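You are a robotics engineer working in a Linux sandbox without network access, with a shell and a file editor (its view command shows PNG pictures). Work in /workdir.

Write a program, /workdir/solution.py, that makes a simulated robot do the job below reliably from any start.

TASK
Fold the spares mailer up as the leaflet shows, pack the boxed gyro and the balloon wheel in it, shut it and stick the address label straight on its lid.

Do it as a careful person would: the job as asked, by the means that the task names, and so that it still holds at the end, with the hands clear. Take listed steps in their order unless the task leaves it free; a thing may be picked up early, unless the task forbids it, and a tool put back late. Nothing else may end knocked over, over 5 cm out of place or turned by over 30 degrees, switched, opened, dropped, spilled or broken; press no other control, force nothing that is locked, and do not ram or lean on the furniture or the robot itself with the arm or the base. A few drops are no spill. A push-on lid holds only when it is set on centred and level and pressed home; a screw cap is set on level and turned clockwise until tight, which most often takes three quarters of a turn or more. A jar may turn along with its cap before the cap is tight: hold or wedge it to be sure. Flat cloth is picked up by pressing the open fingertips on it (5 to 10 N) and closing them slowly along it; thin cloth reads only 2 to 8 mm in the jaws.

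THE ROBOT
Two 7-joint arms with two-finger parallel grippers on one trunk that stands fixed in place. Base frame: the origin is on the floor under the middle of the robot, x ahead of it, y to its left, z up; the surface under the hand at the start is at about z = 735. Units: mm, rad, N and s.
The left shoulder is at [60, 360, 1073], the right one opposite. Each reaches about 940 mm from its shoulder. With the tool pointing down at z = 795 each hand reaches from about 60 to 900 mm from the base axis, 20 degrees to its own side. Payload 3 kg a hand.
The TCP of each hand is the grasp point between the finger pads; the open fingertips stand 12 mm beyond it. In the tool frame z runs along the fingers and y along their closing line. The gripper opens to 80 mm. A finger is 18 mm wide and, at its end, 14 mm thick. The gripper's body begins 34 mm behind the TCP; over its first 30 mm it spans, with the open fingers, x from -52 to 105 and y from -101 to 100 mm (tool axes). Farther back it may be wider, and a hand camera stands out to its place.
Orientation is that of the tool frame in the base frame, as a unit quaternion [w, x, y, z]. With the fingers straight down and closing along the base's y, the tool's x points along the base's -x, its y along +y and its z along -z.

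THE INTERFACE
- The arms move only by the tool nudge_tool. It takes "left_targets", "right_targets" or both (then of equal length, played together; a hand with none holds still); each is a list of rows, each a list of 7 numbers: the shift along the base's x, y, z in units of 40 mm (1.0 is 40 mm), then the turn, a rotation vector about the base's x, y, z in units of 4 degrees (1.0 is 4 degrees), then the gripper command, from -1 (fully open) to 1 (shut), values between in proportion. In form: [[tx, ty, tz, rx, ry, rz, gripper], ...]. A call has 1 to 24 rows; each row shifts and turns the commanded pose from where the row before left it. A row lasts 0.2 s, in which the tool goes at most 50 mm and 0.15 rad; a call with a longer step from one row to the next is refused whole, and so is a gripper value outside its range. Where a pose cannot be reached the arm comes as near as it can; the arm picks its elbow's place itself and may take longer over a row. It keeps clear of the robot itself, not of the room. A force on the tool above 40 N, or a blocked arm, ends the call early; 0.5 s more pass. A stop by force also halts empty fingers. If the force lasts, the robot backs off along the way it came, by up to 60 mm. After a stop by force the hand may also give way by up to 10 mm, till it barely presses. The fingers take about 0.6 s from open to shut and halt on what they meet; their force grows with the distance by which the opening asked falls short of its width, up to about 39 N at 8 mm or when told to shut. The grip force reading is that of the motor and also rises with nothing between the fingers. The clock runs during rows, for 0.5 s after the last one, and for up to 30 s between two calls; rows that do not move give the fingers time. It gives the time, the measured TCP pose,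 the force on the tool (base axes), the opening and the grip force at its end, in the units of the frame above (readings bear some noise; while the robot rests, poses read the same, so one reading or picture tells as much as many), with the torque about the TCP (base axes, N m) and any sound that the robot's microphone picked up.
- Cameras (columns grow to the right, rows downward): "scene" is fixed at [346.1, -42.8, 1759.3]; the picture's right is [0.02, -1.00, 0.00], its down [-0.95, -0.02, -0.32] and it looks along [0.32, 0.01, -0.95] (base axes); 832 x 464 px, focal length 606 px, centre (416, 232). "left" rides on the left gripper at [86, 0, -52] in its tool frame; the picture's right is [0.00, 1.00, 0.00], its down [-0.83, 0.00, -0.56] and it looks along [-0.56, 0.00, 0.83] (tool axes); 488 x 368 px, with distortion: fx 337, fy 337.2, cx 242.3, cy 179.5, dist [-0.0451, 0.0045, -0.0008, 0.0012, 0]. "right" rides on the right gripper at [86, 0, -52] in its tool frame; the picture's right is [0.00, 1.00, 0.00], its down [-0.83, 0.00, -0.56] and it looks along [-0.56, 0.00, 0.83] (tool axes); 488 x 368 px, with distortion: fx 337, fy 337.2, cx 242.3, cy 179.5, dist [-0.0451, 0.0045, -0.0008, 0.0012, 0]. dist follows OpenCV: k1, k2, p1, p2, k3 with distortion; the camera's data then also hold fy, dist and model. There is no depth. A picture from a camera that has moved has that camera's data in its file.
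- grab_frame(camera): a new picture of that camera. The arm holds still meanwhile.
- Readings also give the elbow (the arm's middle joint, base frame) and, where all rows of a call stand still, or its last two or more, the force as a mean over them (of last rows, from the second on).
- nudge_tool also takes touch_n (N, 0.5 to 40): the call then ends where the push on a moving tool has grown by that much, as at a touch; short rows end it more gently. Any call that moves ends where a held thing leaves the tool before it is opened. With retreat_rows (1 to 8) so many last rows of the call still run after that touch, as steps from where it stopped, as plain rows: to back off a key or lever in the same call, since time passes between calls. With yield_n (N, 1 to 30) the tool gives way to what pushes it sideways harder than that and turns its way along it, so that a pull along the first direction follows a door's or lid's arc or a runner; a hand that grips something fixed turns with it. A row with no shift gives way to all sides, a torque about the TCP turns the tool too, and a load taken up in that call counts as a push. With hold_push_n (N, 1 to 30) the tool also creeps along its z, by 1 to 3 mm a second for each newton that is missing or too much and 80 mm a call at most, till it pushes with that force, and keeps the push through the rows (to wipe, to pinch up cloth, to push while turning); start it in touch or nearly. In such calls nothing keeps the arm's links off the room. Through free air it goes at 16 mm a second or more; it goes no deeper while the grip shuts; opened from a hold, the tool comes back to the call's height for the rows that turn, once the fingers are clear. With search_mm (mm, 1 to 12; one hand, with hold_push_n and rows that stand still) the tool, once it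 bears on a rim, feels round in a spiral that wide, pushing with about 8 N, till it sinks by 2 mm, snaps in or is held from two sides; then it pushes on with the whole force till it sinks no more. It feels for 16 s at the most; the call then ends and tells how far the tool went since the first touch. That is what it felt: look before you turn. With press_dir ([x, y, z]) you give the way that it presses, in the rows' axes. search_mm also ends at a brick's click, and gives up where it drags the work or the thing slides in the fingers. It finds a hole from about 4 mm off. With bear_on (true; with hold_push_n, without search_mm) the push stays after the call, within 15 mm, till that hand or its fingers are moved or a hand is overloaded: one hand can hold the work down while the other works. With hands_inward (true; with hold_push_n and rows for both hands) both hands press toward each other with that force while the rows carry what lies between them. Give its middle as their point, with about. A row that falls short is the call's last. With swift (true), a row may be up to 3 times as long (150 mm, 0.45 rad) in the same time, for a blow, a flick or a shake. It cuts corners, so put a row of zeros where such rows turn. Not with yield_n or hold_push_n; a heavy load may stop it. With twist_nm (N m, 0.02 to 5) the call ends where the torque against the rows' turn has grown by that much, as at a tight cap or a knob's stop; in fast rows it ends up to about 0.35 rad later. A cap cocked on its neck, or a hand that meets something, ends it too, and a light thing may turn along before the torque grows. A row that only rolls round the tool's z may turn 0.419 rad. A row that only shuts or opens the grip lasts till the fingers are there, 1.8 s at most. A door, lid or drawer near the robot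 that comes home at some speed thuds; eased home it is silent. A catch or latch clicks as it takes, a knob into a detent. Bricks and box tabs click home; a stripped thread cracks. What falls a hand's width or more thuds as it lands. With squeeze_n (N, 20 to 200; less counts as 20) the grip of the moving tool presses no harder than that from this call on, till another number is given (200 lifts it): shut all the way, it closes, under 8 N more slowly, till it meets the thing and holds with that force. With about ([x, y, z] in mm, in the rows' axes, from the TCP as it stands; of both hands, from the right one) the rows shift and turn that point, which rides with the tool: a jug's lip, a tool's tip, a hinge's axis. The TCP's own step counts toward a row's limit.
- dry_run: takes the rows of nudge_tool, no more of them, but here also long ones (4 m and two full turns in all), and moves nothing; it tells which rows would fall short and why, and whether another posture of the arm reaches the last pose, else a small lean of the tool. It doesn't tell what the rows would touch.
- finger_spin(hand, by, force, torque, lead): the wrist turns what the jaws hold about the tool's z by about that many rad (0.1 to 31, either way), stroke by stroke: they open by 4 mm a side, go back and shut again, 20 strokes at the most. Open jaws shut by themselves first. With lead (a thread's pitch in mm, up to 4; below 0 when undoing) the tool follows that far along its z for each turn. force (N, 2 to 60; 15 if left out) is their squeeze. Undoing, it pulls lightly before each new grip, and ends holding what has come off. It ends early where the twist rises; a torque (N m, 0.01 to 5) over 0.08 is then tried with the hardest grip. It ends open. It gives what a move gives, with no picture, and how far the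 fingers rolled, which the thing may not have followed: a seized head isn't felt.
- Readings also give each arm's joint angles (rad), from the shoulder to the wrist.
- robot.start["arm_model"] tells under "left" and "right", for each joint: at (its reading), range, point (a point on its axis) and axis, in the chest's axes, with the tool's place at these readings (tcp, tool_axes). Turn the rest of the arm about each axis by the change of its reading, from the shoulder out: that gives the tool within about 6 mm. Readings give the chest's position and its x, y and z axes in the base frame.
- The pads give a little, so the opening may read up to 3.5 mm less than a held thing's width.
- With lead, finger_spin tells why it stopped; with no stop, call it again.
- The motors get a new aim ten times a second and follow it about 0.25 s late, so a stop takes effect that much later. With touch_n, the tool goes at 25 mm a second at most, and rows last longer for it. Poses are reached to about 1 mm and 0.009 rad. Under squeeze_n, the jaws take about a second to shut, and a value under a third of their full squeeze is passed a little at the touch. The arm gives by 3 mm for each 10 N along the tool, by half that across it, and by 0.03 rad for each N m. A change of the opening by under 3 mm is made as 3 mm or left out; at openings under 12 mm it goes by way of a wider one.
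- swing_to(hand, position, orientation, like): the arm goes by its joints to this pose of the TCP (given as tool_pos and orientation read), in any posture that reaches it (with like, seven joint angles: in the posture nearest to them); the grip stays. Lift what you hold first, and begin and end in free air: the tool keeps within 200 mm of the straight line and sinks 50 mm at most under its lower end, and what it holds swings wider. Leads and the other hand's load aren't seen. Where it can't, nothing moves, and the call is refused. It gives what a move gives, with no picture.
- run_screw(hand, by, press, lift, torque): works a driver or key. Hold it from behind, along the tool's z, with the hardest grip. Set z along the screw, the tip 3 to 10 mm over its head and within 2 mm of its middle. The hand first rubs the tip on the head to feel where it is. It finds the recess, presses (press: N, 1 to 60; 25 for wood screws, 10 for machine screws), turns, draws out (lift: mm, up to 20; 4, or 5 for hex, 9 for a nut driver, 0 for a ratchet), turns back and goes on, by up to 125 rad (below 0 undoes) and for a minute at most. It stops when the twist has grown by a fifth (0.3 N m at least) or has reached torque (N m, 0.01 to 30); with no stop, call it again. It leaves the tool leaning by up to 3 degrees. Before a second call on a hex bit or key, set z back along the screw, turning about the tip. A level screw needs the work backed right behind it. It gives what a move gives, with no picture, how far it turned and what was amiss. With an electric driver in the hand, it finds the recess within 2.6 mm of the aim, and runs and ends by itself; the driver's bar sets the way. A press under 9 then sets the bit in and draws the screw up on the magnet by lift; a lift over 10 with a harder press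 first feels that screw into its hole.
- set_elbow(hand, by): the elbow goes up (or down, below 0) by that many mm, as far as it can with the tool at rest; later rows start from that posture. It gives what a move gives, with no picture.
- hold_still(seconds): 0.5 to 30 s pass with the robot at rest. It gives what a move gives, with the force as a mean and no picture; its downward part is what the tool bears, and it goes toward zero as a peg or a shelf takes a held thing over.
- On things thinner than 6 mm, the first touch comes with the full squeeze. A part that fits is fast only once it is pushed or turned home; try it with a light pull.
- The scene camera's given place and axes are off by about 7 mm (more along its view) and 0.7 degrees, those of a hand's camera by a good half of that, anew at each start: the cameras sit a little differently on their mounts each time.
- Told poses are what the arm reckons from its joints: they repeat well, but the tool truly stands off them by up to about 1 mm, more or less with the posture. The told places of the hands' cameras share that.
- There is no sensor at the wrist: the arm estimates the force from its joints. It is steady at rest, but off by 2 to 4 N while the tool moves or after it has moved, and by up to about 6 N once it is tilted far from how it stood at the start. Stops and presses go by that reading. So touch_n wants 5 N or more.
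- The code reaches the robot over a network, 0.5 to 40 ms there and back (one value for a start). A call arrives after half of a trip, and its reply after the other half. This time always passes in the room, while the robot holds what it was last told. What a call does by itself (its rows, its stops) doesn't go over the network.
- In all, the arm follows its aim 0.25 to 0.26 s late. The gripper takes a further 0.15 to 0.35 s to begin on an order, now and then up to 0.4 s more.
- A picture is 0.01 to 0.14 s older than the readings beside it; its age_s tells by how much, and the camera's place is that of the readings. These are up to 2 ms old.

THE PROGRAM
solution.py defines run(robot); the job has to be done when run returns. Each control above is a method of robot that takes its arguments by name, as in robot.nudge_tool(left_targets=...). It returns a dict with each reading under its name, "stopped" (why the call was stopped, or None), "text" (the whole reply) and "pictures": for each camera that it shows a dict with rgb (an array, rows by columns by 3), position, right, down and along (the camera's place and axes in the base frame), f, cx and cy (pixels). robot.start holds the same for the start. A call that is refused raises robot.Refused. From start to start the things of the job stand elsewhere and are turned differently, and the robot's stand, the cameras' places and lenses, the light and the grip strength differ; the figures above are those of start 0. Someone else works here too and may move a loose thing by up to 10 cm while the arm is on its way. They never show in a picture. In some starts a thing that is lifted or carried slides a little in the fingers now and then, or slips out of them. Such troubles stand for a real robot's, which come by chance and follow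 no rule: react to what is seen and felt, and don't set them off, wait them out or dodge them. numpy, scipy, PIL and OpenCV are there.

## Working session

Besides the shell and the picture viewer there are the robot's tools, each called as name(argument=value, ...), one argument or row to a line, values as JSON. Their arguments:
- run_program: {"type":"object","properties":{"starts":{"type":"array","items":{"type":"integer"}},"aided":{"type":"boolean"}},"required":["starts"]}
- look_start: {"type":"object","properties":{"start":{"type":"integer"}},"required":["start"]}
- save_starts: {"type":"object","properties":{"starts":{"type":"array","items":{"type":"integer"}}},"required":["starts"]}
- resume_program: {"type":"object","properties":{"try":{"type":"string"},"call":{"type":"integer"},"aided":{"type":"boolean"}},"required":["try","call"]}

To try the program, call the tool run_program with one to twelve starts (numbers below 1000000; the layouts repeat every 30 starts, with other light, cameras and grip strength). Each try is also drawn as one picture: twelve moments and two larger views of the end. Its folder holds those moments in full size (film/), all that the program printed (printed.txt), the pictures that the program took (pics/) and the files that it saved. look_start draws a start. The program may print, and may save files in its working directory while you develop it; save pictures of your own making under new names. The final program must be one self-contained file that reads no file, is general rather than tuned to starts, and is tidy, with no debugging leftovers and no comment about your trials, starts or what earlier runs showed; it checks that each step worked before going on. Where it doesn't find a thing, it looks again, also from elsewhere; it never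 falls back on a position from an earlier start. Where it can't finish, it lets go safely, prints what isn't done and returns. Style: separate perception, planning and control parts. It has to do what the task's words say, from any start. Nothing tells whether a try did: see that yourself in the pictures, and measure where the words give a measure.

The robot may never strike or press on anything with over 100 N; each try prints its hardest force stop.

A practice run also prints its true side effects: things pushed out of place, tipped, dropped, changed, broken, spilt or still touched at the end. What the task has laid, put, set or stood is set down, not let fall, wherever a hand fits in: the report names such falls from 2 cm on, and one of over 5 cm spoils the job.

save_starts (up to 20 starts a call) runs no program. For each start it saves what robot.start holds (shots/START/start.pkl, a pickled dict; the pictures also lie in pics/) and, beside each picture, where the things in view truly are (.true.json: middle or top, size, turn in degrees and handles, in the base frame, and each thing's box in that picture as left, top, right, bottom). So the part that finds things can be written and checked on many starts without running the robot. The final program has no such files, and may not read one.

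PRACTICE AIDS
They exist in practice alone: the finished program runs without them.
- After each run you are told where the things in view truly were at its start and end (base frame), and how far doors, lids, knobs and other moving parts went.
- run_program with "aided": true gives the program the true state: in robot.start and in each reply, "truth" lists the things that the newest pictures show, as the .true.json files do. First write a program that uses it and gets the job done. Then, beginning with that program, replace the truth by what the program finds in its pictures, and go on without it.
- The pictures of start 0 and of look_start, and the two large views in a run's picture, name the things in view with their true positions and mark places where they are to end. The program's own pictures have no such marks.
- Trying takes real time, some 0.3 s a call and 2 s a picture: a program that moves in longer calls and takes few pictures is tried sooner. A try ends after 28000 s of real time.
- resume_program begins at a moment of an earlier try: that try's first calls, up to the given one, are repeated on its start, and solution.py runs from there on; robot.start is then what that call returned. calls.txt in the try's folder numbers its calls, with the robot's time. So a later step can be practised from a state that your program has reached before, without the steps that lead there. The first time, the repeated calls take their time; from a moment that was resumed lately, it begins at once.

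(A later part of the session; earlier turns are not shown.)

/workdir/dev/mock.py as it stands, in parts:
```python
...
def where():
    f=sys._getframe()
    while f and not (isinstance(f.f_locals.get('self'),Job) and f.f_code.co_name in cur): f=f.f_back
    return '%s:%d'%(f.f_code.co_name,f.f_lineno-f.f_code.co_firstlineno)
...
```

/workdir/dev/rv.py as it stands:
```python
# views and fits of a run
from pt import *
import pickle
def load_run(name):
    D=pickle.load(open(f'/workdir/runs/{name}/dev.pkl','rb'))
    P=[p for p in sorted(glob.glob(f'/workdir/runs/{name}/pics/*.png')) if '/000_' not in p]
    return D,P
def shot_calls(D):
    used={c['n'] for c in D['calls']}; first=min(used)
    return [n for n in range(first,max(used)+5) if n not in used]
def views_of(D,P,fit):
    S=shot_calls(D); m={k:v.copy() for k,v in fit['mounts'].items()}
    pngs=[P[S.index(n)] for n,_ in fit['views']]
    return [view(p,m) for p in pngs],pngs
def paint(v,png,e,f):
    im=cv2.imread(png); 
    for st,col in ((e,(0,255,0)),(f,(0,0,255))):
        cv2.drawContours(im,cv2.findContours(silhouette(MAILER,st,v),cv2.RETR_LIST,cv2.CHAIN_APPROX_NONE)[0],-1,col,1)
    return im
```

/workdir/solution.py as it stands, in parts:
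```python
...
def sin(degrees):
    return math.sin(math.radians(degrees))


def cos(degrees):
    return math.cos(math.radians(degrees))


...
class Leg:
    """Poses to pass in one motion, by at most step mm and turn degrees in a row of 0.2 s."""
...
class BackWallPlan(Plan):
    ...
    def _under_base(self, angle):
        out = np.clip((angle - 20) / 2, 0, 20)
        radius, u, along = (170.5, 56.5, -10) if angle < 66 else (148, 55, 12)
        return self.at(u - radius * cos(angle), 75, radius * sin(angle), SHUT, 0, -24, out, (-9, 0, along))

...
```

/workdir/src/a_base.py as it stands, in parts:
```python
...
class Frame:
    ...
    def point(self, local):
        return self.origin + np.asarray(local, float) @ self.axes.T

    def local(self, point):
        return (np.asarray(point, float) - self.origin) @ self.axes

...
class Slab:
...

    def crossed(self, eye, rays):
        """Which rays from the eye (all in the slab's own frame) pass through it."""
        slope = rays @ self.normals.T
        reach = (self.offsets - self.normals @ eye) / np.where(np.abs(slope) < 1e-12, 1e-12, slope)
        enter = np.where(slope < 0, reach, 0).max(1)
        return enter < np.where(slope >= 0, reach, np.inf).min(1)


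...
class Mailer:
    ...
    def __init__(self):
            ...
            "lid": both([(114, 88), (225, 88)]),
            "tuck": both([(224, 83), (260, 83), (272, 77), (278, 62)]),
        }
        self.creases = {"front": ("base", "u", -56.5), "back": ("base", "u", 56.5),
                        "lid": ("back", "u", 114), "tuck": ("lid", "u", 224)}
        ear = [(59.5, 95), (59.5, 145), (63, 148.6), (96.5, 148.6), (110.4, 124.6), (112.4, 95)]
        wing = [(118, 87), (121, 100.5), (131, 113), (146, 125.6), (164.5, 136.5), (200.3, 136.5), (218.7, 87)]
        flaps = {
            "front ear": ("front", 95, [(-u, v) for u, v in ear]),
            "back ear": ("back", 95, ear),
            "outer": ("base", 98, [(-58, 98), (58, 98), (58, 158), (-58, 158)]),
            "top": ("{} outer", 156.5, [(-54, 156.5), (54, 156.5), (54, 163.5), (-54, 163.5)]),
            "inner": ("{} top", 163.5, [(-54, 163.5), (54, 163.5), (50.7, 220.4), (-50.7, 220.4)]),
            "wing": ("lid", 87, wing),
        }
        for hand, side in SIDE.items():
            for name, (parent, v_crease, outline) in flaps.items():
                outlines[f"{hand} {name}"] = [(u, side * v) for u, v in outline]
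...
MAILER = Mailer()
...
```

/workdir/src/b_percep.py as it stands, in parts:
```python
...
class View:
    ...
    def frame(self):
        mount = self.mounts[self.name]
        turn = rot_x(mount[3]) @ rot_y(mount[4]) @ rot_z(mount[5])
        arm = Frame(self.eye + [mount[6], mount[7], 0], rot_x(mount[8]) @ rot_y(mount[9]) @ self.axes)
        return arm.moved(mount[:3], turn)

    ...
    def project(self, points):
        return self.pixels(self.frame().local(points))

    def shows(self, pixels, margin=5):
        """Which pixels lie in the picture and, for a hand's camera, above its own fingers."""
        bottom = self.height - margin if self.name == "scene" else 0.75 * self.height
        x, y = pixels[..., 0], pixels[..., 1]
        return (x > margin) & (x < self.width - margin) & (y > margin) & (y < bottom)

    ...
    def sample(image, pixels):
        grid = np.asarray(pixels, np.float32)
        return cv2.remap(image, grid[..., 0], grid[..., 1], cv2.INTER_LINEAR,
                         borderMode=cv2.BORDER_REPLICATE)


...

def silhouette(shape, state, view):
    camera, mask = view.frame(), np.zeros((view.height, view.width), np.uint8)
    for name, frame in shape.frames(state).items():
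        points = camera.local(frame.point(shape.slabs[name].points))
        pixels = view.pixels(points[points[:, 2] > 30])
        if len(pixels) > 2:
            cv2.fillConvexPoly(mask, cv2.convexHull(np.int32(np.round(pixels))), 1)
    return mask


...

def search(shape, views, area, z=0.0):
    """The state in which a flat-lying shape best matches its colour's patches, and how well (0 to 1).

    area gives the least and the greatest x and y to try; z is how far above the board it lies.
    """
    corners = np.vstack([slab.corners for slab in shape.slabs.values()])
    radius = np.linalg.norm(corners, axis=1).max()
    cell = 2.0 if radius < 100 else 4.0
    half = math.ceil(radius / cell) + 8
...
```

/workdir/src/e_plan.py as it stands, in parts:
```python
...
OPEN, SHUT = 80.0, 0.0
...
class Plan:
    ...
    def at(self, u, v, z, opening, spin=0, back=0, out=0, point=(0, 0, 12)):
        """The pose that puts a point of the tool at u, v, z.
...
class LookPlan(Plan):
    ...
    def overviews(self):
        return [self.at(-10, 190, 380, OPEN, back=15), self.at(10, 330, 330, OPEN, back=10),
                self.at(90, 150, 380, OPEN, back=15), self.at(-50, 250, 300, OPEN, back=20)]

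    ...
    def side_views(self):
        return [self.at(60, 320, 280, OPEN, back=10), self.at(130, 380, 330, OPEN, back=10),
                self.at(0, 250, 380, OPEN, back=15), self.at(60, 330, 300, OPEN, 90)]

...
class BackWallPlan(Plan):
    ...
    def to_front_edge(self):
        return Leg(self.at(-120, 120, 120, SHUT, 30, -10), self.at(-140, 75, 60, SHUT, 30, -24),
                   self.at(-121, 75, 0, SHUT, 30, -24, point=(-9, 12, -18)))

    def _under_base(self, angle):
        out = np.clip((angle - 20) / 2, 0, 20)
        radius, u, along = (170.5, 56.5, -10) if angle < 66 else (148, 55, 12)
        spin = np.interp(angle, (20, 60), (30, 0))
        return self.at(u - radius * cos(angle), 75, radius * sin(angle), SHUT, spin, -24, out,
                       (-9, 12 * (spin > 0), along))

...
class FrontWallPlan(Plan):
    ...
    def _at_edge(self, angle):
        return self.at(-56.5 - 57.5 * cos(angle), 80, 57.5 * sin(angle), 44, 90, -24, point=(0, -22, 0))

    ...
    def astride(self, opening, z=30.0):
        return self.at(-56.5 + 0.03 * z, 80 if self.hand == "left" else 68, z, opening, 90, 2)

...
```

View /workdir/tmp/a.png

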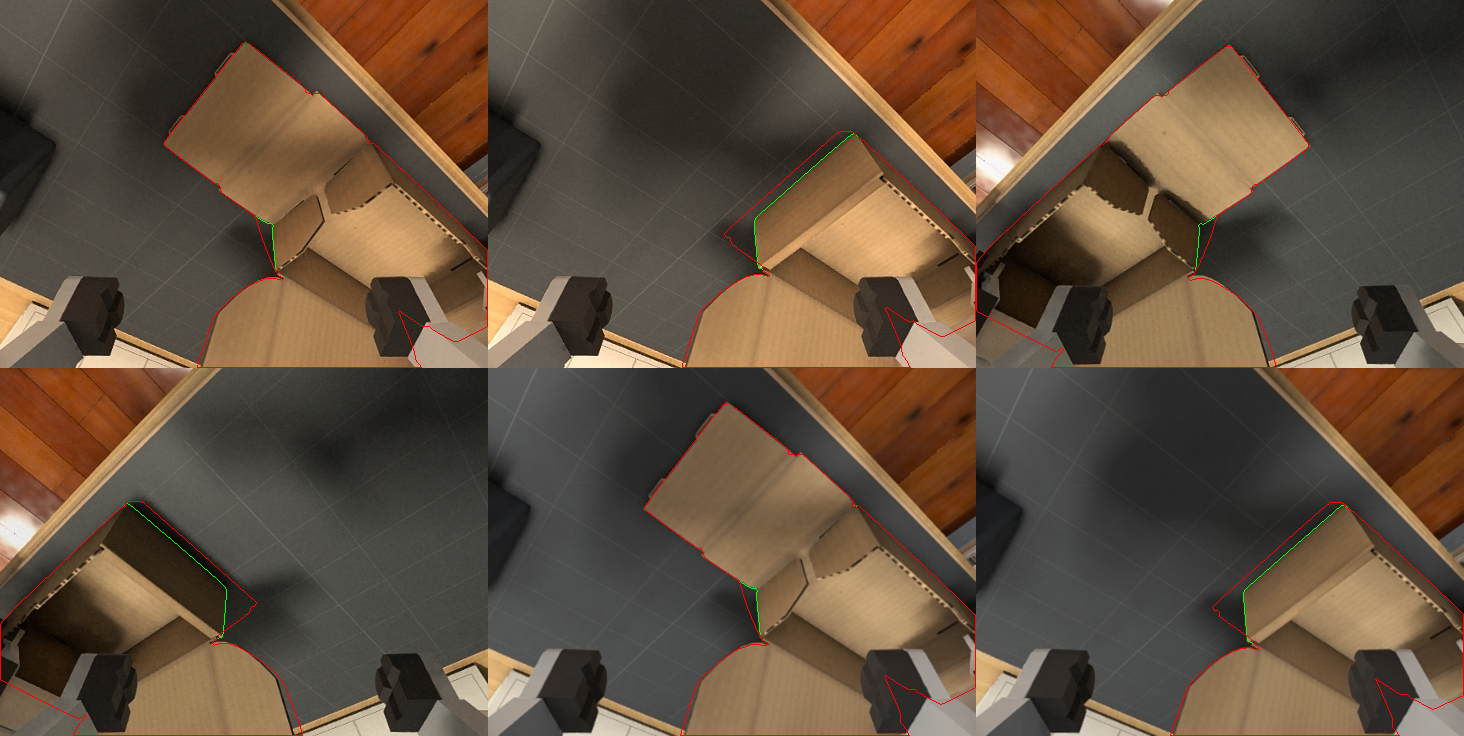

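```bash
cd /workdir && python3 - <<'E'
p='src/b_percep.py'; s=open(p).read()
a=s.index('def silhouette'); b=s.index('def search(')
s=s[:a]+'''def edge_contrast(state, panel, views):
    """How clearly the pictures show the edges of one of the mailer's panels where this state puts them."""
    frames, slab = MAILER.frames(state), MAILER.slabs[panel]
    points, tangents = frames[panel].point(slab.points), slab.tangents @ frames[panel].axes.T
    contrasts = []
    for view in views:
        eye, pixels = view.frame().origin, view.project(points)
        seen = view.shows(pixels, 8)
        for name, other in MAILER.slabs.items():
            start, rays = frames[name].local(eye), (points - eye) @ frames[name].axes
            seen &= ~other.crossed(start, rays, 0.97)
        along = view.project(points + tangents) - pixels
        normals = along[:, ::-1] * [1, -1] / np.maximum(np.linalg.norm(along, axis=1), 1e-6)[:, None]
        line = pixels[:, None] + normals[:, None] * np.arange(-2.0, 2.1)[:, None]
        contrasts += list(np.ptp(np.log(view.sample(view.grey, line) + 10), axis=1)[seen])
    return np.minimum(contrasts, 0.3).sum() / (len(contrasts) + 8)


'''+s[b:]
open(p,'w').write(s)
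p='src/a_base.py'; s=open(p).read()
s=s.replace('''    def crossed(self, eye, rays):
        """Which rays from the eye (all in the slab's own frame) pass through it."""''','''    def crossed(self, eye, rays, length=np.inf):
        """Which rays from the eye (all in the slab's own frame) meet it within so many times their length."""''')
s=s.replace("return enter < np.where(slope >= 0, reach, np.inf).min(1)","return enter < np.where(slope >= 0, reach, length).min(1, initial=length)")
open(p,'w').write(s)
E
cat > dev/t17.py <<'E'
from rv import *
np.set_printoptions(precision=0)
for run in ('061_start19','061_start22'):
  D,P=load_run(run)
  F=[f for f in D['fits'] if f['shape']=='mailer']
  for f in F:
    st=f['state']; V,pngs=views_of(D,P,f); h=V[0].name
    if len({v.name for v in V})>1: continue
    if st.get(h+' outer',0)>80:
        print(run,f['n'],h,'wall',*[round(100*np.mean([edge_contrast({**st,h+' outer':a,h+' top':b,h+' inner':c},h+' '+p,V) for p in ('outer','top')])) for a,b,c in ((90,90,90),(85,70,107),(75,60,80),(60,50,75),(52,45,73))])
    else:
        for e in ('front ear','back ear'):
            k=h+' '+e; print(run,f['n'],k,st.get(k,0),np.array([100*edge_contrast({**st,k:a},k,V) for a in range(-36,125,6)]))
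E
cd dev && python3 t17.py; python3 -c "print(list(range(-36,125,6)))"
```

```text
061_start19 80 right front ear 0 [12. 14. 13. 13. 15. 15. 20. 18. 13. 10. 10.  9.  9.  9.  9.  8.  8.  8.  8.  9. 10. 10. 10.  9.  8.  8.  8.]
061_start19 80 right back ear -23.744062399684157 [12. 15. 18. 13.  9. 10. 11.  9.  7.  7.  7.  7.  6.  7.  6.  6.  6.  6.  6.  6.  8.  8.  7.  6.  6.  5.  5.]
061_start19 100 right front ear 93 [12. 13. 10. 10. 10. 14. 12.  8.  8.  8.  8. 10. 11. 11. 10. 11. 11. 12. 13. 15. 16. 22. 17. 12. 11. 10. 10.]
061_start19 100 right back ear 93 [11. 11. 11. 10. 11. 13. 15. 12. 11.  8.  8.  9.  9.  9. 11. 10. 10. 10. 10. 12. 16. 23. 17. 12. 11. 10. 10.]
061_start19 118 right wall 19 13 8 12 10
061_start19 131 left front ear 0 [14. 15. 13. 14. 13. 13. 22. 17. 15. 13. 11. 10.  9.  9.  9.  8.  8.  8.  8.  9. 10. 11. 11.  9.  8.  8.  8.]
061_start19 131 left back ear -29.65595398019682 [18. 19. 15. 13. 11. 11. 12. 10.  9.  8.  8.  8.  7.  7.  8.  7.  7.  7.  7.  8.  9. 10.  9.  8.  7.  7.  7.]
061_start19 151 left front ear 93 [11. 12.  8. 10. 10. 13. 11.  7.  7.  7.  9. 11. 11. 12. 12. 13. 14. 16. 18. 21. 20. 21. 18. 11.  9.  9.  9.]
061_start19 151 left back ear 93 [10. 11. 11. 11. 10. 11. 13. 10.  9.  7.  7.  8.  8. 10. 11. 12. 13. 13. 15. 17. 18. 22. 16. 12. 12. 11. 11.]
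061_start19 171 left wall 19 14 10 14 22
061_start22 87 right front ear 0 [12. 13. 12. 13. 14. 15. 21. 16. 12. 10.  9.  8.  8.  7.  8.  8.  7.  7.  7.  8.  9. 10.  9.  8.  7.  7.  7.]
061_start22 87 right back ear -24.763764327867456 [11. 15. 17. 12.  8.  9. 10.  8.  7.  7.  6.  6.  6.  6.  6.  6.  5.  5.  5.  5.  7.  7.  7.  6.  5.  4.  4.]
061_start22 107 right front ear 93 [12. 12. 10.  9. 12. 15. 12.  7.  7.  7.  8. 10. 10. 10. 10. 10. 11. 12. 13. 14. 14. 20. 17. 12. 11. 10. 10.]
061_start22 107 right back ear 93 [11. 11. 10. 10. 10. 12. 15. 12. 11.  7.  7.  8.  9.  9. 10.  9.  9.  9.  9. 10. 15. 20. 13. 11. 10. 10. 11.]
061_start22 128 right wall 18 13 7 11 10
061_start22 142 left front ear 0 [14. 15. 14. 14. 16. 16. 24. 18. 15. 12. 12. 11. 10. 10. 10. 10.  9.  9.  9. 10. 11. 12. 11.  9.  9.  9.  9.]
061_start22 142 left back ear -32.9797607127399 [19. 19. 15. 13. 11. 12. 13. 11.  9.  9.  8.  8.  7.  8.  8.  7.  8.  8.  7.  8. 10. 10. 10.  8.  8.  7.  8.]
061_start22 162 left front ear 93 [13. 12.  8. 10. 10. 13. 12.  8.  8.  9. 10. 12. 12. 13. 13. 14. 15. 16. 18. 19. 20. 20. 20. 13. 10.  9.  9.]
061_start22 162 left back ear 93 [ 9. 10. 10. 10.  9. 11. 13. 10.  9.  8.  8.  8.  8.  9. 11. 11. 11. 12. 13. 16. 17. 21. 14. 10. 10.  9.  8.]
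[-36, -30, -24, -18, -12, -6, 0, 6, 12, 18, 24, 30, 36, 42, 48, 54, 60, 66, 72, 78, 84, 90, 96, 102, 108, 114, 120]
```

```bash
cd /workdir
python3 - <<'E'
p='src/b_percep.py'; s=open(p).read()
s=s.replace('''def search(shape, views, area, z=0.0):''','''def flap_angle(state, flap, views):
    return max(range(-32, 121, 4), key=lambda angle: edge_contrast({**state, flap: angle}, flap, views))


def search(shape, views, area, z=0.0):''')
s+='''

def apart(one, other):
    return math.hypot(one["x"] - other["x"], one["y"] - other["y"])
'''
open(p,'w').write(s)

p='src/e_plan.py'; s=open(p).read()
s=s.replace('''        return [self.at(-10, 190, 380, OPEN, back=15), self.at(10, 330, 330, OPEN, back=10),
                self.at(90, 150, 380, OPEN, back=15), self.at(-50, 250, 300, OPEN, back=20)]''','''        return [self.at(-10, 190, 380, OPEN, back=15), self.at(90, 150, 380, OPEN, back=15),
                self.at(10, 200, 330, OPEN, back=10, out=-20), self.at(-50, 170, 300, OPEN, back=20)]''')
s=s.replace('''        return [self.at(60, 320, 280, OPEN, back=10), self.at(130, 380, 330, OPEN, back=10),
                self.at(0, 250, 380, OPEN, back=15), self.at(60, 330, 300, OPEN, 90)]''','''        return [self.at(60, 320, 280, OPEN, back=10), self.at(130, 330, 330, OPEN, back=10, out=-15),
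                self.at(-30, 230, 330, OPEN, back=5), self.at(60, 280, 300, OPEN, 90)]''')
s=s.replace('''        return Leg(self.at(-120, 120, 120, SHUT, 30, -10), self.at(-140, 75, 60, SHUT, 30, -24),
                   self.at(-121, 75, 0, SHUT, 30, -24, point=(-9, 12, -18)))''','''        return Leg(self.at(-120, 120, 120, SHUT, 0, -10), self.at(-140, 75, 60, SHUT, 0, -24),
                   self.at(-121, 75, 0, SHUT, 0, -24, point=(-9, 0, -18)))''')
s=s.replace('''        spin = np.interp(angle, (20, 60), (30, 0))
        return self.at(u - radius * cos(angle), 75, radius * sin(angle), SHUT, spin, -24, out,
                       (-9, 12 * (spin > 0), along))''','''        return self.at(u - radius * cos(angle), 75, radius * sin(angle), SHUT, 0, -24, out, (-9, 0, along))''')
s=s.replace('''        return self.at(-56.5 + 0.03 * z, 80 if self.hand == "left" else 68, z, opening, 90, 2)''','''        return self.at(-56.5 + 0.03 * z, 74, z, opening, 90, 2)''')
s=s.replace('''        return self.at(-56.5 - 57.5 * cos(angle), 80, ''','''        return self.at(-56.5 - 57.5 * cos(angle), 78, ''')
open(p,'w').write(s)
E
grep -n "80 if\|68" dev/lib*.py | head; git -C /workdir status 2>/dev/null | head -2; grep -n "_under_base" -A8 runs/061_start19/solution.py | head -40
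```

```text
dev/lib1.py:117:    via(A,h,w_at(M,h,68,24,8,32,0),step=4); st(A,'r240'); snap(A,h)
dev/lib2.py:54:    via(A,h,w_at(M,h,53,38,20,49.5,0),w_at(M,h,68,24,8,32,0),step=5); st(A,'r240')
dev/lib2.py:76:    via(A,h,w_at(M,h,53,38,20,49.5,0),w_at(M,h,68,24,8,32,0),step=5); st(A,'r240'); lock(A,M,h)
dev/lib2.py:84:def take_f(A,M,h,v=68):
dev/lib2.py:117:    via(A,h,W(24,36),W(24,36),W(24,36),K(68,15),step=10); via(A,h,K(54,15),step=1.7); Z('crease')
dev/lib3.py:6:    via(A,h,W(24,36),W(24,36),W(24,36),K(68,15),step=10); via(A,h,K(54,15),K(54,-13),step=1.7,turn=1.5); st(A,'swept')
727:    def _under_base(self, angle):
728-        out = np.clip((angle - 20) / 2, 0, 20)
729-        radius, u, along = (170.5, 56.5, -10) if angle < 66 else (148, 55, 12)
730-        return self.at(u - radius * cos(angle), 75, radius * sin(angle), SHUT, 0, -24, out, (-9, 0, along))
731-
732-    def lift_base(self):
733:        return [Leg(*map(self._under_base, (0, 2, 4, 7, 10, 14, 20)), step=8),
734:                Leg(*map(self._under_base, range(30, 81, 10))), Leg(*map(self._under_base, (90, 103)))]
735-
736-    def lower_base(self):
737:        return Leg(*map(self._under_base, (90, 80, 70, 60, 50, 45)))
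738-
739-    def _over_base(self, u, z):
740-        return self.at(u, 40, z, SHUT, back=-5)
741-
742-    def around_base(self):
743-        return Leg(self.at(-100, 75, 90, SHUT, 0, -15, 10), self._over_base(-115, 175),
744-                   self._over_base(-40, 175))
745-
```

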